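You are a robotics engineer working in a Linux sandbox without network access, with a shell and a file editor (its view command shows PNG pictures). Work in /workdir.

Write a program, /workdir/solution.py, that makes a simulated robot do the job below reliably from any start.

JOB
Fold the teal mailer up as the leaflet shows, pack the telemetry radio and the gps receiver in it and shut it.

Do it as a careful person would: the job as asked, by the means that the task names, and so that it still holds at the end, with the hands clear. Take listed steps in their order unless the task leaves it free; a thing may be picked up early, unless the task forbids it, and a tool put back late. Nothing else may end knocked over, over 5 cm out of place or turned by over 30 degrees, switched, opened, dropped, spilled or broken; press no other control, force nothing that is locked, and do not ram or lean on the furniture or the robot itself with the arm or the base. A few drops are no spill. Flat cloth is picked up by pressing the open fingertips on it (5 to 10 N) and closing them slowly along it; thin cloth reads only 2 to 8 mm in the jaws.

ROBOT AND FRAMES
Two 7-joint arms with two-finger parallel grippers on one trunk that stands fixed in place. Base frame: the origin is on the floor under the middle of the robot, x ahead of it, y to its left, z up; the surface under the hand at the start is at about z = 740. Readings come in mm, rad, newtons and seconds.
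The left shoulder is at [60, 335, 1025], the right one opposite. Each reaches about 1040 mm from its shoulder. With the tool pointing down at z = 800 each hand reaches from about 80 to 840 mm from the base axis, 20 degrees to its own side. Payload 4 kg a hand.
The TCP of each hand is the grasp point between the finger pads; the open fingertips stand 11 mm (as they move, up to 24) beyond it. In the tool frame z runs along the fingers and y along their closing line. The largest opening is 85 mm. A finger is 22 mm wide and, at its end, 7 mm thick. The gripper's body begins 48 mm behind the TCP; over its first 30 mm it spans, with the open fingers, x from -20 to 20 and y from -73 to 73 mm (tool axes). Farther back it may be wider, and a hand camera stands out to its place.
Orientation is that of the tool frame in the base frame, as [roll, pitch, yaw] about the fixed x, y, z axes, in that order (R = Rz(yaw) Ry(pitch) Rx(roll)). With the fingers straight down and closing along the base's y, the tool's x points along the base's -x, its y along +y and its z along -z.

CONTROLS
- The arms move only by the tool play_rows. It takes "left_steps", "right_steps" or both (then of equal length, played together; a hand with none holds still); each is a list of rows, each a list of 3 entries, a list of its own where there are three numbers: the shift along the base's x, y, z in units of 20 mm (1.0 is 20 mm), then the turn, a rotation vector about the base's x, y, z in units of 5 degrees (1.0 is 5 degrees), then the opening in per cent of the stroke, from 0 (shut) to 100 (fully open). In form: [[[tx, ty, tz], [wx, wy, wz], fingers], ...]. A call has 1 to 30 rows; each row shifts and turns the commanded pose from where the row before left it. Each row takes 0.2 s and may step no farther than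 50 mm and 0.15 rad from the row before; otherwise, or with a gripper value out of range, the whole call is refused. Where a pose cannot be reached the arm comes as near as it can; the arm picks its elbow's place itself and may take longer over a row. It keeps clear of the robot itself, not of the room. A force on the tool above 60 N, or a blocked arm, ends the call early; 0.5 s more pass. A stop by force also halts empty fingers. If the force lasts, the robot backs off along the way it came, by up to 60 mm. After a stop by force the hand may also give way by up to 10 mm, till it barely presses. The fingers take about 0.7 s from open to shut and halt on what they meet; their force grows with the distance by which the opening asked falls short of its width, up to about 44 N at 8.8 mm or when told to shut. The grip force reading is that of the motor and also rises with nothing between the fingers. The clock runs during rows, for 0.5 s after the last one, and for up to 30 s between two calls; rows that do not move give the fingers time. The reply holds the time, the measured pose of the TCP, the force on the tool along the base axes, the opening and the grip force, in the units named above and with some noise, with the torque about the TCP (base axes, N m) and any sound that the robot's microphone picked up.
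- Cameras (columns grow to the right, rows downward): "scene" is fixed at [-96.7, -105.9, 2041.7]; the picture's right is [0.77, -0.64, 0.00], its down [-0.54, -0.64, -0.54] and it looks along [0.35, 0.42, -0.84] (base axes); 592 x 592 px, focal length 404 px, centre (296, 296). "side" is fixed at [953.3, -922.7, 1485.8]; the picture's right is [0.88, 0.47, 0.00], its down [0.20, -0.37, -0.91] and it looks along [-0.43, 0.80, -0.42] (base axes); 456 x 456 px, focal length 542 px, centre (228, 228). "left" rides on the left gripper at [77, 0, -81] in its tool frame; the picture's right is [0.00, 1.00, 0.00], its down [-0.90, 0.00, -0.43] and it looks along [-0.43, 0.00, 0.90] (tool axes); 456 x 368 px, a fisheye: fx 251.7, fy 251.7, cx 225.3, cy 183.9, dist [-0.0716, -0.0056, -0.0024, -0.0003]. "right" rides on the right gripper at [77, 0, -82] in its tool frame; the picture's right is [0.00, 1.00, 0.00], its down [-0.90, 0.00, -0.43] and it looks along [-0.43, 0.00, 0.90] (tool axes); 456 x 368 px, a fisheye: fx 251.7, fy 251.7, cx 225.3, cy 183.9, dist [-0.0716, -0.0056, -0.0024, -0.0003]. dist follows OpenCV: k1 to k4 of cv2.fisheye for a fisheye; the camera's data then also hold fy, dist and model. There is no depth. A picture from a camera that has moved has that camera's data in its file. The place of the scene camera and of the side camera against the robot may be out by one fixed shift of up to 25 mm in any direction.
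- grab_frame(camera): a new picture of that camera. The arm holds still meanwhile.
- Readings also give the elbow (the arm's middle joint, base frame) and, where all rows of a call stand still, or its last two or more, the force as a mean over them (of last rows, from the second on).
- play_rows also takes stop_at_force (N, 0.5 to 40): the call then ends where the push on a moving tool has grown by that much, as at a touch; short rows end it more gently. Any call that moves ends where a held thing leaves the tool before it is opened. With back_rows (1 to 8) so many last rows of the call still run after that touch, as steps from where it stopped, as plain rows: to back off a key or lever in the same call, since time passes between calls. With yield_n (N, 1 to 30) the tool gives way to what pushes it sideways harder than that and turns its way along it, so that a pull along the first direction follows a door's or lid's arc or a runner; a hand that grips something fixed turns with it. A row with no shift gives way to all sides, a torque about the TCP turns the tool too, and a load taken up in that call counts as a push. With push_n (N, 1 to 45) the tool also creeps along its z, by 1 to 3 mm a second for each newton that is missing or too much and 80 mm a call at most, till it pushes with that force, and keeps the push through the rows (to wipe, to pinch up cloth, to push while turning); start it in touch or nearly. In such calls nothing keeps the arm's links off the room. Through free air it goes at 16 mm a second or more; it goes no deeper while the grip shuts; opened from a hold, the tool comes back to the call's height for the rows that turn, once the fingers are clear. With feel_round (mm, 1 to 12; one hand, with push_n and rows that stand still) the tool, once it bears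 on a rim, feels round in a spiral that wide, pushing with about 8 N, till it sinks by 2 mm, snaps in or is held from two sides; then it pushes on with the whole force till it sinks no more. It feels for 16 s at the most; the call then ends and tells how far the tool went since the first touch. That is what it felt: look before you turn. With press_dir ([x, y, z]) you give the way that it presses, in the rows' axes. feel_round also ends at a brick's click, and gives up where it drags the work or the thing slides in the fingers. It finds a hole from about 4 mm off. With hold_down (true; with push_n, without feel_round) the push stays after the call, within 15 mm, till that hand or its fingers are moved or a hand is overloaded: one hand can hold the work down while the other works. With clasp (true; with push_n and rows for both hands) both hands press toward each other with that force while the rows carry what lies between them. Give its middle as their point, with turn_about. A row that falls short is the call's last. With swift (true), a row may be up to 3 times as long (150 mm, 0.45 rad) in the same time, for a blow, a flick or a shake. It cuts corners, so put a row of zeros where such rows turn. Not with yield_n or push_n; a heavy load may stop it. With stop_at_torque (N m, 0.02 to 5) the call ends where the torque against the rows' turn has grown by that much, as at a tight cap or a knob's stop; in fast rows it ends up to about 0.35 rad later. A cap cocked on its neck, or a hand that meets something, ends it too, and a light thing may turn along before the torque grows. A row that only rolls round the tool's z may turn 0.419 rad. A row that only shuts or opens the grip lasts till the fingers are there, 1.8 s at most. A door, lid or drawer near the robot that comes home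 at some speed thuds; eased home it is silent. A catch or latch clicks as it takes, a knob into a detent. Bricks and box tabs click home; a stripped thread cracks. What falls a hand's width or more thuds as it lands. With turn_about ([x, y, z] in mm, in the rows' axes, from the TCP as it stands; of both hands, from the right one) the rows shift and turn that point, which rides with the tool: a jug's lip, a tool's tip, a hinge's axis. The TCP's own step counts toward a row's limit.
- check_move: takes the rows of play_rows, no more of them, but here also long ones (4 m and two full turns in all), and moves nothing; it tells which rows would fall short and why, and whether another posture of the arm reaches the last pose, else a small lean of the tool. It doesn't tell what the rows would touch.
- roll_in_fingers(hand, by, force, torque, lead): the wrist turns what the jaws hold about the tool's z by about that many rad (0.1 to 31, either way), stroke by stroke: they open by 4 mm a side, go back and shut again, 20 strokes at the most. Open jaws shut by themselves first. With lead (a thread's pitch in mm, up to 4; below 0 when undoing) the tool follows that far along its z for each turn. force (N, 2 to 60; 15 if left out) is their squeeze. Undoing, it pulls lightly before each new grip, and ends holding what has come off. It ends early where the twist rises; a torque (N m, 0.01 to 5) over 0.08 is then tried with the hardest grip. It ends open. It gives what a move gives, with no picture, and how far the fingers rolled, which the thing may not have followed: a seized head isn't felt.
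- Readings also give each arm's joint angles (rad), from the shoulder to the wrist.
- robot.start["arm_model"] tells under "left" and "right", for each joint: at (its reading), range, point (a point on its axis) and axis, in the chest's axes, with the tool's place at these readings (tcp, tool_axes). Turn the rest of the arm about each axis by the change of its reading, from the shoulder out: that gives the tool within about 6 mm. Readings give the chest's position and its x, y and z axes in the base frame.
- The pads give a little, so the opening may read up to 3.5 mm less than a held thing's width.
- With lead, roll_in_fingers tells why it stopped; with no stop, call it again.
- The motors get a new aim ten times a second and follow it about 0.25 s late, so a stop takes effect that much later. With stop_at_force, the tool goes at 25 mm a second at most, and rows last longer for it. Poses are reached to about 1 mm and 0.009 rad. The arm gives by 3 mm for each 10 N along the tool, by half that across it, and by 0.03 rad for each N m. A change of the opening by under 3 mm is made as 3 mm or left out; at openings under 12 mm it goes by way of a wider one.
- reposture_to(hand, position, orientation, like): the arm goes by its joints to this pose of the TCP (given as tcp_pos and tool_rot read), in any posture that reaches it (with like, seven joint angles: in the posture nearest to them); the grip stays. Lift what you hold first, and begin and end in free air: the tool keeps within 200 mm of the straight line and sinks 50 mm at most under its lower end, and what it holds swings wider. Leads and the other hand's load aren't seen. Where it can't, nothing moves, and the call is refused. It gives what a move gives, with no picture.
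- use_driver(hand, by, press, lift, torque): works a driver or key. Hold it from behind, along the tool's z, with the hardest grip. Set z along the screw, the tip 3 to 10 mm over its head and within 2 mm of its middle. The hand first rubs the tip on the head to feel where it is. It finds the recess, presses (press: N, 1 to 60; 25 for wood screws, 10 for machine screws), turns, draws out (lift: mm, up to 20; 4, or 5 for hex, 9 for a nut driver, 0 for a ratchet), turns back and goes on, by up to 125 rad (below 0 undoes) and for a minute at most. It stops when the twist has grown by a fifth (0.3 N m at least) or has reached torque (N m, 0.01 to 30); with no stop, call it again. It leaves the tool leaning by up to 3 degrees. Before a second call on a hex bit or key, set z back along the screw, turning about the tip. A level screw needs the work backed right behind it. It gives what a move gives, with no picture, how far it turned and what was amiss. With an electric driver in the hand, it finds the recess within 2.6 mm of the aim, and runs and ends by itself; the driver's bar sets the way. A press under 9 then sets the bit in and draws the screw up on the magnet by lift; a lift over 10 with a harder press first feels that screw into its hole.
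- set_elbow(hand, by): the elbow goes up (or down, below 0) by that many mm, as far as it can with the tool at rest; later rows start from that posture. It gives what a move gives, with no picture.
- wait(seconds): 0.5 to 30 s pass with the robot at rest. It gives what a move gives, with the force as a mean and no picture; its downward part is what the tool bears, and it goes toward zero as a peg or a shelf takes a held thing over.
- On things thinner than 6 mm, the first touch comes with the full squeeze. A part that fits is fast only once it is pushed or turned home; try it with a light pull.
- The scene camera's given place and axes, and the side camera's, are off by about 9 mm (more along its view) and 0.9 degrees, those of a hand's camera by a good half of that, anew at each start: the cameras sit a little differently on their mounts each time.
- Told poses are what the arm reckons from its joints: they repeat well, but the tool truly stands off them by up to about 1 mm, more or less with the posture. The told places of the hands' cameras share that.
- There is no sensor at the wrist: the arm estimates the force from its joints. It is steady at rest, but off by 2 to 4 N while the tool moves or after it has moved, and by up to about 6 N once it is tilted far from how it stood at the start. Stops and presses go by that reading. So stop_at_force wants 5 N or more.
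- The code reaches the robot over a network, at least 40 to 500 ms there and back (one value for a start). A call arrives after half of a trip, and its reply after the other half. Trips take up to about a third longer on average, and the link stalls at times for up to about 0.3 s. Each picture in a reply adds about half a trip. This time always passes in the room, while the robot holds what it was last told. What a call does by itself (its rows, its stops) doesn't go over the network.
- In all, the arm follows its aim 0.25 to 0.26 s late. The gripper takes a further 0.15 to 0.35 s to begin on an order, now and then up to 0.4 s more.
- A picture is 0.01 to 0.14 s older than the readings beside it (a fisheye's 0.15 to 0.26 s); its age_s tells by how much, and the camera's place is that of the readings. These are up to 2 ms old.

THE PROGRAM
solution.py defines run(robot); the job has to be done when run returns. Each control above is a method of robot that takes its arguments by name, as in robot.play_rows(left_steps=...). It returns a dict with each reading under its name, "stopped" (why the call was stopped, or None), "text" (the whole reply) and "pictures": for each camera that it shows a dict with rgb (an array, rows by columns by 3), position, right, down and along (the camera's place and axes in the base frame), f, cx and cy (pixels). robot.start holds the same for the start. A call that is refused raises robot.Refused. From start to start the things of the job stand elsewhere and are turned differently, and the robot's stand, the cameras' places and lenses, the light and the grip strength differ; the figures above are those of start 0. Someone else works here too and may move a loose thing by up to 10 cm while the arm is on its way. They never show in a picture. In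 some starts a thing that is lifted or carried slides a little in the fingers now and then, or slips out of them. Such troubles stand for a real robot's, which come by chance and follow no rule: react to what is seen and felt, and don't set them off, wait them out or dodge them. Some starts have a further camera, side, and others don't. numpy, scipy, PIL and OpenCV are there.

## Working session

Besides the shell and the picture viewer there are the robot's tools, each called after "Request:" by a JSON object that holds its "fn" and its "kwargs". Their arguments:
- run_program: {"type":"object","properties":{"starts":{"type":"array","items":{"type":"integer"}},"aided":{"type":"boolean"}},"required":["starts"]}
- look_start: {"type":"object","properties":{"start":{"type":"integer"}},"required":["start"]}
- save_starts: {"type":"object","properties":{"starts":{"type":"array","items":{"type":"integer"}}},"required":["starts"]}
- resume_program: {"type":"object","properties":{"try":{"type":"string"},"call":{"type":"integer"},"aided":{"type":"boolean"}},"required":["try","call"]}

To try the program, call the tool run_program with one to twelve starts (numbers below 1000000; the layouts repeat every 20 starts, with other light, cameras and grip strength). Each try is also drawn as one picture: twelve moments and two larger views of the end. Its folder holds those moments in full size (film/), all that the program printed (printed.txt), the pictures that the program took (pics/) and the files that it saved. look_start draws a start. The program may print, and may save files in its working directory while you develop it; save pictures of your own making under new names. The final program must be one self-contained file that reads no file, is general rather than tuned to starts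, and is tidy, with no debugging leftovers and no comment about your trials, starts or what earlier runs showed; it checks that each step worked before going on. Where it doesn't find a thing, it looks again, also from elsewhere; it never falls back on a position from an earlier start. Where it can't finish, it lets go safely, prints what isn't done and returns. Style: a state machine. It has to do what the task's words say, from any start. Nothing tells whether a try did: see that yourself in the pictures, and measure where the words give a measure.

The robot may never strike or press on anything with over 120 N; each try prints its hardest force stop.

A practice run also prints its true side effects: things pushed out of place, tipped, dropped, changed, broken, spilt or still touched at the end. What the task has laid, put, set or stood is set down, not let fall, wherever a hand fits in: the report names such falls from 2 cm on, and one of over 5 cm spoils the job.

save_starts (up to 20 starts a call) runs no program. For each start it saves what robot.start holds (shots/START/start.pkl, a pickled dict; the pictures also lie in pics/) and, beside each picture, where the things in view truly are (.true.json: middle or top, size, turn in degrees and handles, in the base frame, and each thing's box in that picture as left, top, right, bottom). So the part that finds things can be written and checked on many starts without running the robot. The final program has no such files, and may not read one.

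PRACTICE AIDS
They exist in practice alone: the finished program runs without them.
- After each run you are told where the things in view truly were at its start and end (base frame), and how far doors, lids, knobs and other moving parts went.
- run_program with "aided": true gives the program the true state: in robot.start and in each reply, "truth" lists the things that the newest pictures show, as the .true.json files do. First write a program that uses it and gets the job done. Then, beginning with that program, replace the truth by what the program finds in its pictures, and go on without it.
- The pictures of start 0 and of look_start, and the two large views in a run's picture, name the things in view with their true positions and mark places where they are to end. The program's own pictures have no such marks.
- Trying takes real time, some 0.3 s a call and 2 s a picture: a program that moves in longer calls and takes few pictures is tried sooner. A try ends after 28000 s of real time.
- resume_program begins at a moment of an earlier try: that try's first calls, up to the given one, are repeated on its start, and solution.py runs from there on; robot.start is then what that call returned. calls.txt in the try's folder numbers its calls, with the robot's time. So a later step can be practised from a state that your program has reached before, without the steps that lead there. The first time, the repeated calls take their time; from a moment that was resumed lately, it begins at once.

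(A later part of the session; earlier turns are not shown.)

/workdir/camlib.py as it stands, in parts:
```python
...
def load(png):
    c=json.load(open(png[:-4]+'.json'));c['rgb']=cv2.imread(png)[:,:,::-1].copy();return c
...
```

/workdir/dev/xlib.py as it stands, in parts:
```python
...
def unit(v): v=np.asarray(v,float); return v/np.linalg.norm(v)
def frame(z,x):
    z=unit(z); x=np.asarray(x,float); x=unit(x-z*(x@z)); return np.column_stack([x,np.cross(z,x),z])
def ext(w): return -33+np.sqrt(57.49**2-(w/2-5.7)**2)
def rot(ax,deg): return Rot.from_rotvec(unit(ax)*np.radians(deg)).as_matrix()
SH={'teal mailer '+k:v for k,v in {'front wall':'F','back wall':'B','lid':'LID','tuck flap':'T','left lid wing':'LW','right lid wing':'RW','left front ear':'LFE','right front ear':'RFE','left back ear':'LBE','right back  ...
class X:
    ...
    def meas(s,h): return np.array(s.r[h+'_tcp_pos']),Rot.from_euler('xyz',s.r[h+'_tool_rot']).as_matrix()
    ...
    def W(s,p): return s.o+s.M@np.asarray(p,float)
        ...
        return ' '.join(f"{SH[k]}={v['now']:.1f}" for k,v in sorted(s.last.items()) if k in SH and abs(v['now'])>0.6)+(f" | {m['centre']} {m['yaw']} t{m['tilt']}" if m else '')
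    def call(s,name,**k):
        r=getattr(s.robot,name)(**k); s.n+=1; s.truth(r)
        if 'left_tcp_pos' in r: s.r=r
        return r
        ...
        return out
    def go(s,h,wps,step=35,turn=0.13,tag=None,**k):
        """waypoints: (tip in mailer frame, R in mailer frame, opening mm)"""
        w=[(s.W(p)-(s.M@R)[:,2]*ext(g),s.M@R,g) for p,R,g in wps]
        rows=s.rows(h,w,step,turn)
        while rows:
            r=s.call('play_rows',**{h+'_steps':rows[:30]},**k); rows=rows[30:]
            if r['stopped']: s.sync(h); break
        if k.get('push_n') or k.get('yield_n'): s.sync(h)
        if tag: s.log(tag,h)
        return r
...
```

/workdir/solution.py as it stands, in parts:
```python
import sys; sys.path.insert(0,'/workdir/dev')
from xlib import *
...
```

View /workdir/v/a.png

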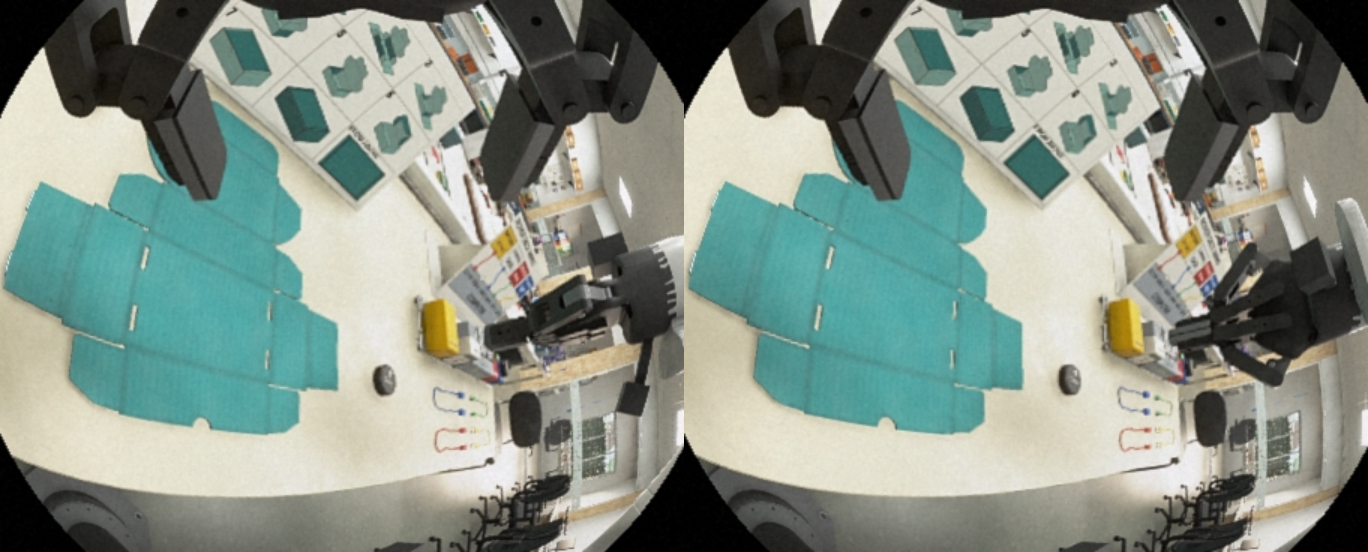

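```bash
cd /workdir && cat > dev/geo.py <<'EOF'
"""offline geometry: panels, hands, arms (mailer frame, z=0 table)"""
import numpy as np, cv2, pickle
from scipy.spatial.transform import Rotation as Rot
from xlib import unit,frame,ext,rot
ZH=1.35
def mir(P): return [(-x,y) for x,y in P][::-1]
PAN={'FL':(None,None,None,[(-88.3,-54),(88.3,-54),(88.3,54),(-88.3,54)]),
 'F':('FL',(0,-54),(-1,0,0),[(-85,-112.5),(85,-112.5),(85,-54),(-85,-54)]),
 'B':('FL',(0,54),(1,0,0),[(-85,54),(85,54),(85,113),(-85,113)]),
 'LID':('B',(0,113),(1,0,0),[(-77,113),(77,113),(77,217.5),(-77,217.5)]),
 'T':('LID',(0,217.5),(1,0,0),[(-72,217.5),(72,217.5),(72,250),(66,264),(52,270),(-52,270),(-66,264),(-72,250)])}
for n,s in (('R',1),('L',-1)):
    m=(lambda P:P) if s>0 else mir; ax=(0,-s,0)
    PAN[n+'FE']=('F',(85*s,0),ax,m([(85,-111),(110,-111),(133,-96),(133,-57),(85,-57)]))
    PAN[n+'BE']=('B',(85*s,0),ax,m([(85,57),(133,57),(133,96),(110,111),(85,111)]))
    PAN[n+'O']=('FL',(88.3*s,0),ax,m([(88.3,-55),(147.3,-55),(147.3,55),(88.3,55)]))
    PAN[n+'T']=(n+'O',(147.3*s,0),ax,m([(147.3,-52),(154.2,-52),(154.2,52),(147.3,52)]))
    PAN[n+'I']=(n+'T',(154.2*s,0),ax,m([(154.2,-50),(211,-47),(211,47),(154.2,50)]))
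    PAN[n+'W']=('LID',(77*s,0),ax,m([(77,117),(100,125),(118,141),(127,160),(127,196),(105,207),(77,211)]))
def pose(A):
    out={'FL':(np.eye(3),np.zeros(3))}
    for n,(par,p,ax,_) in PAN.items():
        if par is None: continue
        R0,t0=out[par]; R=rot(ax,A.get(n,0)); p=np.array([*p,ZH]); out[n]=(R0@R,t0+R0@(p-R@p))
    return out
def fill(P,d=4):
    P=np.array(P,float); pts=[]
    for a,b in zip(P,np.roll(P,-1,0)): k=int(np.linalg.norm(b-a)/2)+1; pts+=list(a+(b-a)*np.arange(k)[:,None]/k)
    c=P.astype(np.float32)
    pts+=[(x,y) for x in np.arange(P[:,0].min(),P[:,0].max(),d) for y in np.arange(P[:,1].min(),P[:,1].max(),d) if cv2.pointPolygonTest(c,(float(x),float(y)),False)>0]
    pts=np.array(pts); return np.column_stack([pts,np.full(len(pts),ZH)])
PTS={n:fill(v[3]) for n,v in PAN.items()}
def panel_pts(A): return {n:PTS[n]@R.T+t for n,(R,t) in pose(A).items()}
def pt(A,n,xy,dz=0): R,t=pose(A)[n]; return R@np.array([*xy,ZH+dz])+t
def link(a,b,hx,r):
    a=np.array([0,*a],float); b=np.array([0,*b],float); return ('b',(a+b)/2,frame(b-a,[1,0,0]),np.array([hx,r,np.linalg.norm(b-a)/2+r*0.7]))
def hand(w):
    t=ext(w); h=w/2; I=np.eye(3); S={}
    for s,n in ((1,'+'),(-1,'-')):
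        S['pad'+n]=('b',np.array([0,s*(h+3.6),t-18.7]),I,np.array([11,3.6,18.7]))
        S['back'+n]=link((s*(h+6),t-12),(s*(h+9),t-40),8,3.5)
        S['kn'+n]=link((s*(h+8),t-43),(s*(h+25),t-53),14,6)
        S['in'+n]=link((s*(h+8),t-44),(s*12.7,-76),19.5,5.5)
        S['out'+n]=link((s*(h+25),t-53),(s*(56+w/85*10),-66-w/85*14),14,6.5)
    S['palm']=('b',np.array([0,0,-63.]),I,np.array([20,22,15.]))
    S['drv']=('b',np.array([0,0,-80.]),I,np.array([12,60,8.]))
    S['body']=('c',np.array([0,0,-110.]),I,np.array([42,32.]))
    S['wrist']=('c',np.array([0,0,-240.]),I,np.array([47,98.]))
    S['cam']=('b',np.array([81,0,-90.]),rot([0,1,0],-25),np.array([21,22,13.]))
    S['brk']=('b',np.array([55,0,-118.]),I,np.array([22,12,12.]))
    S['bump']=('b',np.array([58,0,-178.]),I,np.array([24,46,24.]))
    return S
def sdf(sh,P):
    k,c,R,h=sh; q=(P-c)@R
    d=np.abs(q)-h if k=='b' else np.column_stack([np.hypot(q[:,0],q[:,1])-h[0],np.abs(q[:,2])-h[1]])
    return np.linalg.norm(np.maximum(d,0),axis=1)+np.minimum(d.max(1),0)
def surf(sh,d=9):
    k,c,R,h=sh
    if k=='b':
        g=[np.linspace(-a,a,int(2*a/d)+2) for a in h]; P=np.array(np.meshgrid(*g)).reshape(3,-1).T; P=P[(np.abs(np.abs(P)-h)<1e-6).any(1)]
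    else:
        a,z=np.meshgrid(np.linspace(0,6.283,24),np.linspace(-h[1],h[1],int(h[1]/d)+2)); P=np.column_stack([h[0]*np.cos(a.ravel()),h[0]*np.sin(a.ravel()),z.ravel()])
    return P@R.T+c
def place(tip,R,w):
    p=np.asarray(tip,float)-R[:,2]*ext(w); return {n:(k,p+R@c,R@Q,h) for n,(k,c,Q,h) in hand(w).items()}
def dist(H,P,skip=()):
    return min((float(sdf(s,P).min()),n) for n,s in H.items() if n not in skip)
def hh(H1,H2):
    return min((*dist(H1,surf(s)),n) for n,s in H2.items())
def low(H,skip=('pad+','pad-')): return min((float(surf(s)[:,2].min()),n) for n,s in H.items() if n not in skip)
def report(H,A,other=None,lim=10):
    out=[]
    for n,P in panel_pts(A).items():
        d,part=dist(H,P); d-=ZH
        if d<lim: out.append(f'{n}:{part}{d:.1f}')
    z,n=low(H)
    if z<lim: out.append(f'table:{n}{z:.1f}')
    if other is not None: d,a,b=hh(H,other); out.append(f'HAND {a}/{b} {d:.0f}')
    return ' '.join(out)
def draw(A,Hs,az=-60,el=25,size=360,span=520,c=(0,30,80)):
    a,e=np.radians([az,el]); v=np.array([np.cos(a)*np.cos(e),np.sin(a)*np.cos(e),np.sin(e)]); r=unit(np.cross([0,0,1],v)); u=np.cross(v,r)
    img=np.full((size,size,3),255,np.uint8); zb=np.full((size,size),-1e9); s=size/span
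    def poly(P,col):
        P=np.asarray(P)-c; q=np.column_stack([size/2+P@r*s,size/2-P@u*s]); n=np.cross(P[1]-P[0],P[2]-P[0]); n/=np.linalg.norm(n)+1e-9
        m=np.zeros((size,size),np.uint8); qi=np.round(q).astype(np.int32); cv2.fillPoly(m,[qi],1); cv2.polylines(m,[qi],True,2)
        y,x=np.nonzero(m)
        if abs(n@v)<0.03: z=np.full(len(x),(P@v).mean())
        else: z=np.clip((n@P[0]-(x-size/2)/s*(n@r)-(size/2-y)/s*(n@u))/(n@v),(P@v).min(),(P@v).max())
        z=z+(m[y,x]==2)*0.7; k=z>zb[y,x]; zb[y[k],x[k]]=z[k]; img[y[k],x[k]]=np.where((m[y[k],x[k]]==2)[:,None],np.array(col)*0.35,np.array(col)*(0.6+0.4*abs(n@v)))
    for n,(R,t) in pose(A).items(): poly([R@np.array([*p,ZH])+t for p in PAN[n][3]],(190,190,60))
    for H,col in zip(Hs,((120,120,240),(240,160,140))):
        for k,cc,R,h in H.values():
            if k=='b':
                for i in range(3):
                    j,l=(i+1)%3,(i+2)%3
                    for sg in (-1,1): poly([cc+R[:,i]*h[i]*sg+R[:,j]*h[j]*p+R[:,l]*h[l]*q for p,q in((1,1),(1,-1),(-1,-1),(-1,1))],col)
            else:
                ring=[R@np.array([np.cos(t),np.sin(t),0])*h[0] for t in np.linspace(0,6.283,11)]; z=R[:,2]*h[1]
                for p,q in zip(ring,ring[1:]): poly([cc+p+z,cc+q+z,cc+q-z,cc+p-z],col)
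                for sg in(-1,1): poly([cc+p+sg*z for p in ring[:-1]],col)
    return img
class Arm:
    def __init__(s,start,h):
        m=start['arm_model'][h]; s.q0=np.array(m['at']); s.rng=np.array(m['range']); s.P=np.array(m['point'])+start['chest position']; s.A=np.array(m['axis']); s.A/=np.linalg.norm(s.A,axis=1)[:,None]
        s.tcp=np.array(m['tcp'])+start['chest position']; s.R=Rot.from_matrix(np.array(m['tool_axes']).T).as_matrix()
    def fk(s,q):
        R=np.eye(3); t=np.zeros(3); P=[]; A=[]; Rs=Rot.from_rotvec(s.A*(q-s.q0)[:,None]).as_matrix()
        for p,a,Q in zip(s.P,s.A,Rs): P.append(R@p+t); A.append(R@a); t=t+R@(p-Q@p); R=R@Q
        return R@s.tcp+t,R@s.R,np.array(P),np.array(A)
    def ik(s,p,R,q,it=60):
        q=q.copy(); mid=s.rng.mean(1); half=(s.rng[:,1]-s.rng[:,0])/2
        for i in range(it):
            c,C,P,A=s.fk(q); e=np.r_[(p-c)/300,Rot.from_matrix(R@C.T).as_rotvec()]
            if np.abs(e).max()<3e-4 and i>2: break
            J=np.vstack([np.cross(A,c-P).T/300,A.T]); Ji=J.T@np.linalg.inv(J@J.T+1e-3*np.eye(6)); u=(q-mid)/half
            dq=Ji@e+(np.eye(7)-Ji@J)@(-0.3*np.sign(u)*np.maximum(np.abs(u)-0.8,0))
            q=np.clip(q+dq*min(1,0.3/(np.abs(dq).max()+1e-9)),s.rng[:,0],s.rng[:,1])
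        return q,np.abs(e).max()
EOF
cat > /tmp/t.py <<'EOF'
import sys; sys.path.insert(0,'/workdir/dev')
from geo import *
D=frame([0,0,-1],[0,-1,0])
A={'F':88,'B':88,'LFE':88,'LBE':88,'RFE':88,'RBE':88,'LO':90,'LT':45,'LI':45}
H1=place([-65,0,62],rot([0,1,0],-15)@D,60); H2=place([55,-10,3],rot([0,1,0],20)@D,0)
print(report(H1,A,H2)); print(report(H2,A))
cv2.imwrite('v/a.png',np.hstack([draw(A,[H1,H2],az,el) for az,el in((-60,25),(-90,0),(180,0))]))
EOF
python3 /tmp/t.py
```

```text
LFE:pad+8.3 LBE:pad+8.3 LO:pad+4.6 LT:pad+5.7 LI:pad-3.4 HAND out-/out+ 47
FL:pad--1.4 RFE:kn--6.7 RBE:in--0.5 table:back-8.5
```

View /workdir/v/a.png

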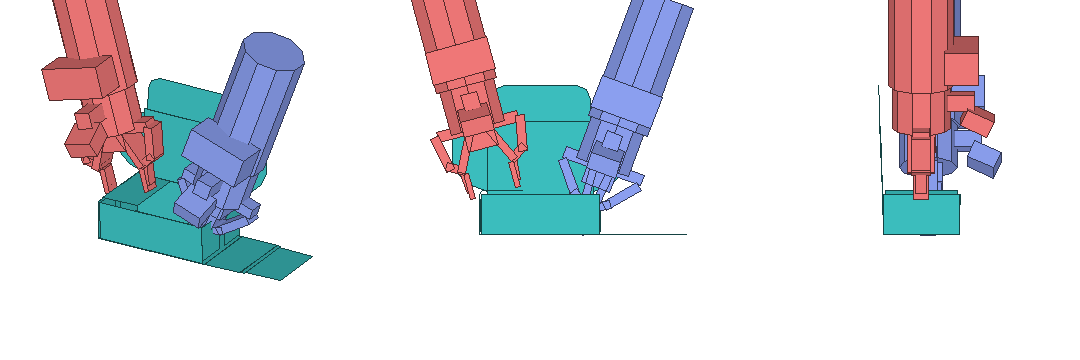

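```bash
cd /workdir && cat >> dev/xlib.py <<'EOF'
MX=np.diag([-1.,1,1]); MY=np.diag([1.,-1,1])
def O(az=0,tilt=0,cam=-90):
    """fingers down, camera toward azimuth cam; then the body leans by tilt toward azimuth az"""
    a,c=np.radians([az,cam]); return rot([-np.sin(a),np.cos(a),0],tilt)@frame([0,0,-1],[np.cos(c),np.sin(c),0])
def mirror(wps,s): return wps if s>0 else [(MX@np.array(p,float),MX@R@MY,g) for p,R,g in wps]
def corner(R,w=0):
    """height of the tip point over the lowest fingertip corner"""
    return 11*abs(R[2,0])+(w/2+7.2)*abs(R[2,1])
def startno(): return int(os.getcwd().split('start')[-1]) if 'start' in os.getcwd() else 5
sind=lambda a:np.sin(np.radians(a)); cosd=lambda a:np.cos(np.radians(a))
EOF
sed -i 's/def go(s,h,wps,step=35,turn=0.13,tag=None,\*\*k):/def go(s,h,wps,step=35,turn=0.13,tag=None,A=None,**k):/' dev/xlib.py
cat > dev/dry.py <<'EOF'
"""dry run of an experiment: reach and clearances at the waypoints"""
import sys,json,glob,importlib.util; sys.path.insert(0,'/workdir/dev')
import xlib; from geo import *
class Dry(xlib.X):
    def __init__(s,robot):
        s.r=pickle.load(open('/workdir/shots/5/start.pkl','rb')); s.arm={h:Arm(s.r,h) for h in('left','right')}; s.q={h:a.q0 for h,a in s.arm.items()}
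        s.cmd={h:s.meas(h) for h in s.arm}; s.g={h:85 for h in s.arm}; s.A={}; s.ims=[]; s.f=sys.stdout; s.on=len(sys.argv)<2; s.T={}; s.last={}; Dry.me=s
    def setM(s,*a,**k): s.o=np.array([480,0,740.]); s.M=rot([0,0,1],-90)
    def H(s,h): p,R=s.cmd[h]; return place((p+R[:,2]*ext(s.g[h])-s.o)@s.M,s.M.T@R,s.g[h])
    def go(s,h,wps,step=35,turn=0.13,tag=None,A=None,**k):
        if tag and len(sys.argv)>1 and tag.startswith(sys.argv[1]): s.on=True
        for i,(p,R,g) in enumerate(wps):
            R=s.M@R; p=s.W(p)-R[:,2]*ext(g); p0,R0=s.cmd[h]; w=Rot.from_matrix(R@R0.T).as_rotvec(); n=int(max(np.linalg.norm(p-p0)/50,np.linalg.norm(w)/.2))+1; err=0
            for t in np.arange(1,n+1)/n: s.q[h],e=s.arm[h].ik(p0+t*(p-p0),Rot.from_rotvec(w*t).as_matrix()@R0,s.q[h]); err=max(err,e)
            s.cmd[h]=(p,R); s.g[h]=g
            if A: s.A.update(A[i] if isinstance(A,list) else A)
            o='left' if h=='right' else 'right'; rp=report(s.H(h),s.A,s.H(o),6)
            if float(rp.split()[-1])>25: rp=rp[:rp.index('HAND')]
            m=np.minimum(s.q[h]-s.arm[h].rng[:,0],s.arm[h].rng[:,1]-s.q[h])
            if err>1e-3: rp+=f' UNREACH {err:.3f} q{np.round(s.q[h],1)}'
            elif m.min()<0.15: rp+=f' j{m.argmin()+1}lim'
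            if rp and s.on: print(f'{tag or ""} {h[0]}{i} {np.round(wps[i][0])} {rp}')
        if tag and s.on: s.ims.append(draw(s.A,[s.H('left'),s.H('right')],size=300)); cv2.putText(s.ims[-1],tag,(5,290),0,.5,(0,0,0))
        return {'stopped':None}
    def snap(s,*a): pass
    def log(s,*a): pass
    def call(s,*a,**k): return {'stopped':None}
    def sheet(s,*a,**k): pass
    def now(s,n): return s.A.get(n,0)
xlib.X=Dry
sp=importlib.util.spec_from_file_location('sol','/workdir/solution.py'); m=importlib.util.module_from_spec(sp); sp.loader.exec_module(m); m.run(None)
ims=Dry.me.ims[:15]
while len(ims)%5: ims.append(ims[0]*0)
if ims: cv2.imwrite('/workdir/v/a.png',np.vstack([np.hstack(ims[i:i+5]) for i in range(0,len(ims),5)]))
EOF
python3 - <<'EOF'
s=open('/workdir/dev/xlib.py').read()
s=s.replace("    def call(s,name,**k):","    def now(s,n): return [s.T[k]['now'] for k in SH if SH[k]==n and k in s.T][0]\n    def call(s,name,**k):")
open('/workdir/dev/xlib.py','w').write(s)
EOF
cat > solution.py <<'EOF'
import sys; sys.path.insert(0,'/workdir/dev')
from xlib import *
def run(robot):
    x=X(robot); x.setM(); n=startno()
    I={5:16,25:12,45:20,9:16,1:16,19:16}.get(n,16)
    D=O(); Hd=O(90,15); z=corner(Hd)+2.7
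    x.go('left',[([-200,-130,200],D,70)])
    x.go('right',[([0,30,120],Hd,85),([0,30,z+2],Hd,85)])
    x.go('right',[([0,30,z+1],Hd,85)]*4,push_n=42,press_dir=[0,0,-1],hold_down=True,tag='hold')
    x.setM()
    def arc(a,i=I,r=58.5): return ([0,-54-r*cosd(a)-11+i*cosd(a),-0.5+(r-i*.5)*sind(a)],D,70)
    x.go('left',[([0,-135,150],D,70),([0,-135,20],D,70),([0,-130,-0.5],D,70)])
    x.go('left',[arc(0),arc(0)],step=8,tag='edge')
    for l in ((5,10),(18,26),(34,42)):
        x.go('left',[arc(a) for a in l],step=15,tag=f'arc{l}',A=[{'F':a} for a in l])
    x.go('left',[([0,-150,60],D,0)],tag='release',A={'F':18}); x.log('hold','right')
    x.snap('left')
    if x.now('F')>5:
        Hd=O(20,30); z=corner(Hd)+2.7
        x.go('right',[([0,30,30],O(90,15),0),([70,35,30],Hd,0),([70,35,z+2],Hd,0)])
        x.go('right',[([70,35,z+1],Hd,0)]*3,push_n=30,press_dir=[0,0,-1],hold_down=True,tag='hold')
        T=lambda t:O(-90,t,0)
        x.go('left',[([-30,-150,60],T(40),0),([-30,-125,corner(T(40))+1],T(40),0)],tag='pre')
        def sw(a,t,d):
            e=np.array([-30,-54-58.5*cosd(a),58.5*sind(a)]); R=T(t)
            p=e+R[:,2]*d-np.array([0,cosd(t),sind(t)])*8; p[2]=max(p[2],corner(R)+1); return (p,R,0)
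        x.go('left',[sw(a,40,15) for a in (20,35)],tag='sw',A=[{'F':20},{'F':35}])
        def tip(a,t,r=42):
            R=T(t); n=np.array([0,-sind(a),-cosd(a)]); h=11*abs(n@R[:,0])+7.2*abs(n@R[:,1])
            return (np.array([-30,-54-r*cosd(a),1.35+r*sind(a)])+n*(h+1.35),R,0)
        L=((50,45),(70,45),(90,45))
        x.go('left',[tip(*a) for a in L],tag='sw',A=[{'F':a[0]} for a in L])
        L=((110,35),(130,25),(150,15),(168,10))
        x.go('left',[tip(*a) for a in L],tag='over',A=[{'F':a[0]} for a in L])
        x.go('left',[tip(130,20),tip(100,35),tip(70,45)],tag='back',A=[{'F':130},{'F':100},{'F':88}])
        x.snap('left'); x.log('rest','left')
        x.call('wait',seconds=8); x.snap('scene'); x.log('rest','left')
    x.sheet()
EOF
python3 dev/dry.py
```

```text
 r1 [ 0. 30.  8.] FL:pad-2.3 
hold r0 [ 0. 30.  7.] FL:pad-1.4 
hold r1 [ 0. 30.  7.] FL:pad-1.4 
hold r2 [ 0. 30.  7.] FL:pad-1.4 
hold r3 [ 0. 30.  7.] FL:pad-1.4 
 l2 [   0. -130.   -0.] F:pad+5.2 
edge l0 [   0. -108.   -0.] F:pad+-3.2 HAND body/cam 21
edge l1 [   0. -108.   -0.] F:pad+-3.2 HAND body/cam 21
arc(5, 10) l0 [   0. -107.    4.] F:pad+-3.9 HAND body/cam 20
arc(5, 10) l1 [   0. -107.    8.] F:pad+-4.0 HAND body/cam 20
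arc(18, 26) l0 [   0. -105.   15.] F:pad--4.4 HAND body/cam 19
arc(18, 26) l1 [   0. -103.   22.] F:pad--4.6 HAND body/cam 16
arc(34, 42) l0 [   0. -100.   28.] F:pad--4.6 HAND body/cam 13
arc(34, 42) l1 [  0. -97.  33.] F:pad--4.6 HAND body/cam 10
 r2 [70. 35. 10.] FL:pad-2.0 
hold r0 [70. 35.  9.] FL:pad-1.1 
hold r1 [70. 35.  9.] FL:pad-1.1 
hold r2 [70. 35.  9.] FL:pad-1.1 
sw l0 [ -30. -105.    6.] F:back--3.7 
sw l1 [-30. -98.  17.] F:back--2.4 
sw l0 [-30. -88.  28.] F:back--1.3 
sw l1 [-30. -76.  38.] F:pad-0.5 
sw l2 [-30. -60.  43.] F:pad-0.1 
over l0 [-30. -45.  43.] F:pad-0.6 
over l1 [-30. -30.  36.] F:pad-0.7 
over l2 [-30. -19.  25.] F:pad-0.6 
over l3 [-30. -13.  12.] F:pad-0.1 HAND cam/cam 25
back l0 [-30. -31.  37.] F:pad-0.7 
back l1 [-30. -53.  44.] F:pad-0.1 
```

```bash
cd /workdir && sed -i 's/Hd=O(90,15); z/Hd=O(90,22); z/; s/\[0,30,30\],O(90,15)/[0,30,30],O(90,22)/' solution.py
```

```text
(no output)
```

Request:
{"fn": "run_program", "kwargs": {"starts": [5,25,45,9], "aided": true}}

```text
start 5: the program ran to its end; ended at 40 s after 20 calls; force stops 0; side effects: spares mailer is still touched; picture: runs/012_start5/film.png
truly, at the start (base frame, mm): teal mailer middle [502.0, 51.0, 741.0], turned -88.0 degrees; telemetry radio middle [673.0, 293.0, 748.0], turned 66.0 degrees; teal mailer inside top [506.0, 51.0, 743.0], turned -88.0 degrees; gps receiver middle [495.0, -283.0, 748.0], turned -111.0 degrees; teal mailer left inner wall middle [495.0, 234.0, 741.0], turned to 0.0 degrees (shut 90.0, open 0.0); teal mailer left wall top middle [496.0, 202.0, 741.0], turned to 0.0 degrees (shut 90.0, open 0.0); teal mailer left outer wall middle [498.0, 169.0, 741.0], turned to -0.0 degrees (shut 90.0, open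 0.0); teal mailer left back ear middle [580.0, 163.0, 741.0], turned to 0.0 degrees (shut 90.0, open 0.0); teal mailer left front ear middle [416.0, 156.0, 741.0], turned to -0.0 degrees (shut 90.0, open 0.0); teal mailer left lid wing middle [664.0, 156.0, 741.0], turned to 0.0 degrees (shut 90.0, open 0.0); teal mailer right inner wall middle [509.0, -132.0, 741.0], turned to 0.0 degrees (shut 90.0, open 0.0); teal mailer back wall middle [586.0, 54.0, 741.0], turned to -0.0 degrees (shut 90.0, open 0.0); teal mailer front wall middle [419.0, 48.0, 741.0], turned to 0.0 degrees (shut 90.0, open 0.0); teal mailer right wall top middle [508.0, -100.0, 741.0], turned to 0.0 degrees (shut 90.0, open 0.0); teal mailer right outer wall middle [507.0, -67.0, 741.0], turned to -0.0 degrees (shut 90.0, open 0.0); teal mailer lid middle [668.0, 57.0, 741.0], turned to -0.0 degrees (shut 90.0, open 0.0)
truly, at the end (base frame, mm): teal mailer middle [515.0, 29.0, 741.0], turned -89.0 degrees; telemetry radio middle [673.0, 293.0, 748.0], turned 66.0 degrees; teal mailer inside top [519.0, 29.0, 743.0], turned -89.0 degrees; gps receiver middle [495.0, -283.0, 748.0], turned -111.0 degrees; teal mailer front wall middle [433.0, 28.0, 748.0], turned to 12.8 degrees (shut 90.0, open 0.0); teal mailer back wall middle [599.0, 30.0, 742.0], turned to 0.0 degrees (shut 90.0, open 0.0); teal mailer right outer wall middle [517.0, -89.0, 742.0], turned to 0.0 degrees (shut 90.0, open 0.0); teal mailer left front ear middle [432.0, 137.0, 748.0], turned to 0.0 degrees (shut 90.0, open 0.0); teal mailer right back ear middle [599.0, -78.0, 742.0], turned to 0.3 degrees (shut 90.0, open 0.0); teal mailer right wall top middle [517.0, -122.0, 742.0], turned to -0.0 degrees (shut 90.0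, open 0.0); teal mailer right front ear middle [435.0, -80.0, 748.0], turned to 0.0 degrees (shut 90.0, open 0.0); teal mailer left outer wall middle [514.0, 147.0, 742.0], turned to 0.1 degrees (shut 90.0, open 0.0); teal mailer right inner wall middle [518.0, -154.0, 742.0], turned to -0.0 degrees (shut 90.0, open 0.0); teal mailer right lid wing middle [682.0, -67.0, 742.0], turned to 0.0 degrees (shut 90.0, open 0.0); teal mailer lid middle [681.0, 31.0, 742.0], turned to -0.0 degrees (shut 90.0, open 0.0); teal mailer left wall top middle [513.0, 180.0, 742.0], turned to -0.0 degrees (shut 90.0, open 0.0)
truly, parts that move: teal mailer left inner wall turns from 90 (shut) to 0 (open) degrees: 0 at the start, 0 to 0 on the way, -0 at the end; teal mailer left wall top turns from 90 (shut) to 0 (open) degrees: 0 at the start, 0 to 0 on the way, -0 at the end; teal mailer left outer wall turns from 90 (shut) to 0 (open) degrees: -0 at the start, -0 to 0.1 on the way, 0.1 at the end; teal mailer left back ear turns from 90 (shut) to 0 (open) degrees: 0 at the start, 0 to 0.1 on the way, 0.1 at the end; teal mailer left front ear turns from 90 (shut) to 0 (open) degrees: -0 at the start, -0 to -0 on the way, 0 at the end; teal mailer left lid wing turns from 90 (shut) to 0 (open) degrees: 0 at the start, 0 to 0 on the way, 0 at the end; teal mailer right inner wall turns from 90 (shut) to 0 (open) degrees: 0 at the start, 0 to 0 on the way, -0 at the end; teal mailer back wall turns from 90 (shut) to 0 (open) degrees: -0 at the start, -0 to -0 on the way, 0 at the end

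start 25: the program ran to its end; ended at 40 s after 20 calls; force stops 0; side effects: spares mailer is still touched; picture: runs/012_start25/film.png
truly, at the start (base frame, mm): teal mailer middle [502.0, 51.0, 741.0], turned -88.0 degrees; telemetry radio middle [673.0, 293.0, 748.0], turned 66.0 degrees; teal mailer inside top [506.0, 51.0, 743.0], turned -88.0 degrees; gps receiver middle [495.0, -283.0, 748.0], turned -111.0 degrees; teal mailer right inner wall middle [509.0, -132.0, 741.0], turned to 0.0 degrees (shut 90.0, open 0.0); teal mailer right wall top middle [508.0, -100.0, 741.0], turned to 0.0 degrees (shut 90.0, open 0.0); teal mailer left inner wall middle [495.0, 234.0, 741.0], turned to 0.0 degrees (shut 90.0, open 0.0); teal mailer left wall top middle [496.0, 202.0, 741.0], turned to 0.0 degrees (shut 90.0, open 0.0); teal mailer right outer wall middle [507.0, -67.0, 741.0], turned to -0.0 degrees (shut 90.0, open 0.0); teal mailer left outer wall middle [498.0, 169.0, 741.0], turned to -0.0 degrees (shut 90.0, open 0.0); teal mailer left front ear middle [416.0, 156.0, 741.0], turned to -0.0 degrees (shut 90.0, open 0.0); teal mailer right front ear middle [424.0, -61.0, 741.0], turned to -0.0 degrees (shut 90.0, open 0.0); teal mailer right back ear middle [588.0, -55.0, 741.0], turned to 0.0 degrees (shut 90.0, open 0.0); teal mailer left back ear middle [580.0, 163.0, 741.0], turned to 0.0 degrees (shut 90.0, open 0.0); teal mailer right lid wing middle [672.0, -41.0, 741.0], turned to 0.0 degrees (shut 90.0, open 0.0); teal mailer left lid wing middle [664.0, 156.0, 741.0], turned to 0.0 degrees (shut 90.0, open 0.0)
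truly, at the end (base frame, mm): teal mailer middle [516.0, 27.0, 741.0], turned -89.0 degrees; telemetry radio middle [673.0, 293.0, 748.0], turned 66.0 degrees; teal mailer inside top [520.0, 28.0, 743.0], turned -89.0 degrees; gps receiver middle [495.0, -283.0, 748.0], turned -111.0 degrees; teal mailer front wall middle [433.0, 26.0, 748.0], turned to 12.7 degrees (shut 90.0, open 0.0); teal mailer back wall middle [599.0, 29.0, 742.0], turned to 0.0 degrees (shut 90.0, open 0.0); teal mailer left front ear middle [433.0, 135.0, 748.0], turned to 0.1 degrees (shut 90.0, open 0.0); teal mailer right outer wall middle [517.0, -91.0, 742.0], turned to 0.0 degrees (shut 90.0, open 0.0); teal mailer right back ear middle [599.0, -80.0, 742.0], turned to 0.2 degrees (shut 90.0, open 0.0); teal mailer right wall top middle [518.0, -123.0, 742.0], turned to -0.0 degrees (shut 90.0, open 0.0); teal mailer right front ear middle [436.0, -82.0, 748.0], turned to 0.0 degrees (shut 90.0, open 0.0); teal mailer left outer wall middle [514.0, 145.0, 742.0], turned to 0.1 degrees (shut 90.0, open 0.0); teal mailer right inner wall middle [518.0, -156.0, 742.0], turned to -0.0 degrees (shut 90.0, open 0.0); teal mailer lid middle [681.0, 30.0, 742.0], turned to -0.0 degrees (shut 90.0, open 0.0); teal mailer right lid wing middle [683.0, -69.0, 742.0], turned to 0.0 degrees (shut 90.0, open 0.0); teal mailer left wall top middle [513.0, 178.0, 742.0], turned to -0.0 degrees (shut 90.0, open 0.0)
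truly, parts that move: teal mailer right inner wall turns from 90 (shut) to 0 (open) degrees: 0 at the start, 0 to 0 on the way, -0 at the end; teal mailer right wall top turns from 90 (shut) to 0 (open) degrees: 0 at the start, 0 to 0 on the way, -0 at the end; teal mailer left inner wall turns from 90 (shut) to 0 (open) degrees: 0 at the start, 0 to 0 on the way, -0 at the end; teal mailer left wall top turns from 90 (shut) to 0 (open) degrees: 0 at the start, 0 to 0 on the way, -0 at the end; teal mailer right outer wall turns from 90 (shut) to 0 (open) degrees: -0 at the start, -0 to 0.3 on the way, 0 at the end; teal mailer left outer wall turns from 90 (shut) to 0 (open) degrees: -0 at the start, -0 to 0.2 on the way, 0.1 at the end; teal mailer left front ear turns from 90 (shut) to 0 (open) degrees: -0 at the start, -0 to 0.1 on the way, 0.1 at the end; teal mailer right front ear turns from 90 (shut) to 0 (open) degrees: -0 at the start, -0 to -0 on the way, 0 at the end

start 45: the program ran to its end; ended at 16 s after 10 calls; force stops 1, the hardest at 60 N; side effects: spares mailer is still touched; picture: runs/012_start45/film.png
truly, at the start (base frame, mm): teal mailer middle [502.0, 51.0, 741.0], turned -88.0 degrees; telemetry radio middle [673.0, 293.0, 748.0], turned 66.0 degrees; teal mailer inside top [506.0, 51.0, 743.0], turned -88.0 degrees; gps receiver middle [495.0, -283.0, 748.0], turned -111.0 degrees; teal mailer right inner wall middle [509.0, -132.0, 741.0], turned to 0.0 degrees (shut 90.0, open 0.0); teal mailer right wall top middle [508.0, -100.0, 741.0], turned to 0.0 degrees (shut 90.0, open 0.0); teal mailer left wall top middle [496.0, 202.0, 741.0], turned to 0.0 degrees (shut 90.0, open 0.0); teal mailer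 left outer wall middle [498.0, 169.0, 741.0], turned to -0.0 degrees (shut 90.0, open 0.0); teal mailer left inner wall middle [495.0, 234.0, 741.0], turned to 0.0 degrees (shut 90.0, open 0.0); teal mailer right outer wall middle [507.0, -67.0, 741.0], turned to -0.0 degrees (shut 90.0, open 0.0); teal mailer left back ear middle [580.0, 163.0, 741.0], turned to 0.0 degrees (shut 90.0, open 0.0); teal mailer left front ear middle [416.0, 156.0, 741.0], turned to -0.0 degrees (shut 90.0, open 0.0); teal mailer right back ear middle [588.0, -55.0, 741.0], turned to 0.0 degrees (shut 90.0, open 0.0); teal mailer right front ear middle [424.0, -61.0, 741.0], turned to -0.0 degrees (shut 90.0, open 0.0); teal mailer back wall middle [586.0, 54.0, 741.0], turned to -0.0 degrees (shut 90.0, open 0.0); teal mailer left lid wing middle [664.0, 156.0, 741.0], turned to 0.0 degrees (shut 90.0, open 0.0)
truly, at the end (base frame, mm): teal mailer middle [521.0, 53.0, 741.0], turned -88.0 degrees; telemetry radio middle [673.0, 293.0, 748.0], turned 66.0 degrees; teal mailer inside top [525.0, 53.0, 743.0], turned -88.0 degrees; gps receiver middle [495.0, -283.0, 748.0], turned -111.0 degrees; teal mailer back wall middle [605.0, 57.0, 742.0], turned to 0.0 degrees (shut 90.0, open 0.0); teal mailer front wall middle [438.0, 50.0, 742.0], turned to 0.7 degrees (shut 90.0, open 0.0); teal mailer right outer wall middle [526.0, -65.0, 742.0], turned to 0.0 degrees (shut 90.0, open 0.0); teal mailer left outer wall middle [517.0, 171.0, 742.0], turned to 0.0 degrees (shut 90.0, open 0.0); teal mailer right back ear middle [608.0, -52.0, 742.0], turned to 0.0 degrees (shut 90.0, open 0.0); teal mailer left back ear middle [599.0, 165.0, 742.0], turned to 0.1 degrees (shut 90.0, open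 0.0); teal mailer right front ear middle [444.0, -58.0, 742.0], turned to 0.0 degrees (shut 90.0, open 0.0); teal mailer left front ear middle [435.0, 159.0, 742.0], turned to 0.0 degrees (shut 90.0, open 0.0); teal mailer lid middle [687.0, 60.0, 742.0], turned to -0.0 degrees (shut 90.0, open 0.0); teal mailer right wall top middle [527.0, -97.0, 742.0], turned to -0.0 degrees (shut 90.0, open 0.0); teal mailer left wall top middle [515.0, 204.0, 742.0], turned to -0.0 degrees (shut 90.0, open 0.0); teal mailer right lid wing middle [691.0, -39.0, 742.0], turned to 0.0 degrees (shut 90.0, open 0.0)
truly, parts that move: teal mailer right inner wall turns from 90 (shut) to 0 (open) degrees: 0 at the start, 0 to 0 on the way, 0 at the end; teal mailer right wall top turns from 90 (shut) to 0 (open) degrees: 0 at the start, 0 to 0 on the way, -0 at the end; teal mailer left wall top turns from 90 (shut) to 0 (open) degrees: 0 at the start, 0 to 0 on the way, -0 at the end; teal mailer left outer wall turns from 90 (shut) to 0 (open) degrees: -0 at the start, -0 to 0.1 on the way, 0 at the end; teal mailer left inner wall turns from 90 (shut) to 0 (open) degrees: 0 at the start, 0 to 0 on the way, 0 at the end; teal mailer right outer wall turns from 90 (shut) to 0 (open) degrees: -0 at the start, -0 to 0.2 on the way, 0 at the end; teal mailer left back ear turns from 90 (shut) to 0 (open) degrees: 0 at the start, 0 to 0.1 on the way, 0.1 at the end; teal mailer left front ear turns from 90 (shut) to 0 (open) degrees: -0 at the start, -0 to -0 on the way, 0 at the end

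start 9: the program ran to its end; ended at 40 s after 20 calls; force stops 0; side effects: spares mailer is still touched; picture: runs/012_start9/film.png
truly, at the start (base frame, mm): teal mailer middle [493.0, 52.0, 741.0], turned -97.0 degrees; telemetry radio middle [593.0, 336.0, 748.0], turned -71.0 degrees; teal mailer inside top [497.0, 51.0, 743.0], turned -97.0 degrees; gps receiver middle [533.0, -284.0, 748.0], turned 85.0 degrees; teal mailer right wall top middle [476.0, -98.0, 741.0], turned to 0.0 degrees (shut 90.0, open 0.0); teal mailer right inner wall middle [472.0, -130.0, 741.0], turned to 0.0 degrees (shut 90.0, open 0.0); teal mailer right outer wall middle [479.0, -65.0, 741.0], turned to -0.0 degrees (shut 90.0, open 0.0); teal mailer right front ear middle [399.0, -47.0, 741.0], turned to -0.0 degrees (shut 90.0, open 0.0); teal mailer right back ear middle [562.0, -65.0, 741.0], turned to 0.0 degrees (shut 90.0, open 0.0); teal mailer left inner wall middle [514.0, 234.0, 741.0], turned to 0.0 degrees (shut 90.0, open 0.0); teal mailer left wall top middle [510.0, 202.0, 741.0], turned to 0.0 degrees (shut 90.0, open 0.0); teal mailer left outer wall middle [506.0, 169.0, 741.0], turned to -0.0 degrees (shut 90.0, open 0.0); teal mailer left front ear middle [424.0, 169.0, 741.0], turned to -0.0 degrees (shut 90.0, open 0.0); teal mailer front wall middle [410.0, 61.0, 741.0], turned to 0.0 degrees (shut 90.0, open 0.0); teal mailer back wall middle [576.0, 42.0, 741.0], turned to -0.0 degrees (shut 90.0, open 0.0); teal mailer left back ear middle [587.0, 150.0, 741.0], turned to 0.0 degrees (shut 90.0, open 0.0)
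truly, at the end (base frame, mm): teal mailer middle [503.0, 23.0, 741.0], turned -96.0 degrees; telemetry radio middle [593.0, 336.0, 748.0], turned -71.0 degrees; teal mailer inside top [507.0, 22.0, 743.0], turned -96.0 degrees; gps receiver middle [533.0, -284.0, 748.0], turned 85.0 degrees; teal mailer back wall middle [586.0, 13.0, 742.0], turned to 0.0 degrees (shut 90.0, open 0.0); teal mailer right outer wall middle [490.0, -95.0, 742.0], turned to 0.0 degrees (shut 90.0, open 0.0); teal mailer right back ear middle [572.0, -95.0, 742.0], turned to 0.2 degrees (shut 90.0, open 0.0); teal mailer right wall top middle [486.0, -127.0, 742.0], turned to 0.0 degrees (shut 90.0, open 0.0); teal mailer front wall middle [420.0, 32.0, 748.0], turned to 12.1 degrees (shut 90.0, open 0.0); teal mailer right front ear middle [410.0, -76.0, 747.0], turned to 0.1 degrees (shut 90.0, open 0.0); teal mailer left front ear middle [434.0, 139.0, 747.0], turned to 0.0 degrees (shut 90.0, open 0.0); teal mailer right inner wall middle [482.0, -159.0, 742.0], turned to -0.0 degrees (shut 90.0, open 0.0); teal mailer lid middle [667.0, 4.0, 742.0], turned to -0.0 degrees (shut 90.0, open 0.0); teal mailer right lid wing middle [657.0, -94.0, 742.0], turned to 0.0 degrees (shut 90.0, open 0.0); teal mailer left back ear middle [596.0, 121.0, 742.0], turned to 0.2 degrees (shut 90.0, open 0.0); teal mailer left outer wall middle [516.0, 140.0, 742.0], turned to 0.1 degrees (shut 90.0, open 0.0)
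truly, parts that move: teal mailer right wall top turns from 90 (shut) to 0 (open) degrees: 0 at the start, 0 to 0 on the way, 0 at the end; teal mailer right inner wall turns from 90 (shut) to 0 (open) degrees: 0 at the start, 0 to 0 on the way, -0 at the end; teal mailer right outer wall turns from 90 (shut) to 0 (open) degrees: -0 at the start, -0 to 0.2 on the way, 0 at the end; teal mailer right front ear turns from 90 (shut) to 0 (open) degrees: -0 at the start, -0 to 0.1 on the way, 0.1 at the end; teal mailer right back ear turns from 90 (shut) to 0 (open) degrees: 0 at the start, 0 to 0.2 on the way, 0.2 at the end; teal mailer left inner wall turns from 90 (shut) to 0 (open) degrees: 0 at the start, 0 to 0 on the way, 0 at the end; teal mailer left wall top turns from 90 (shut) to 0 (open) degrees: 0 at the start, 0 to 0 on the way, -0 at the end; teal mailer left outer wall turns from 90 (shut) to 0 (open) degrees: -0 at the start, -0 to 0.3 on the way, 0.1 at the end
```

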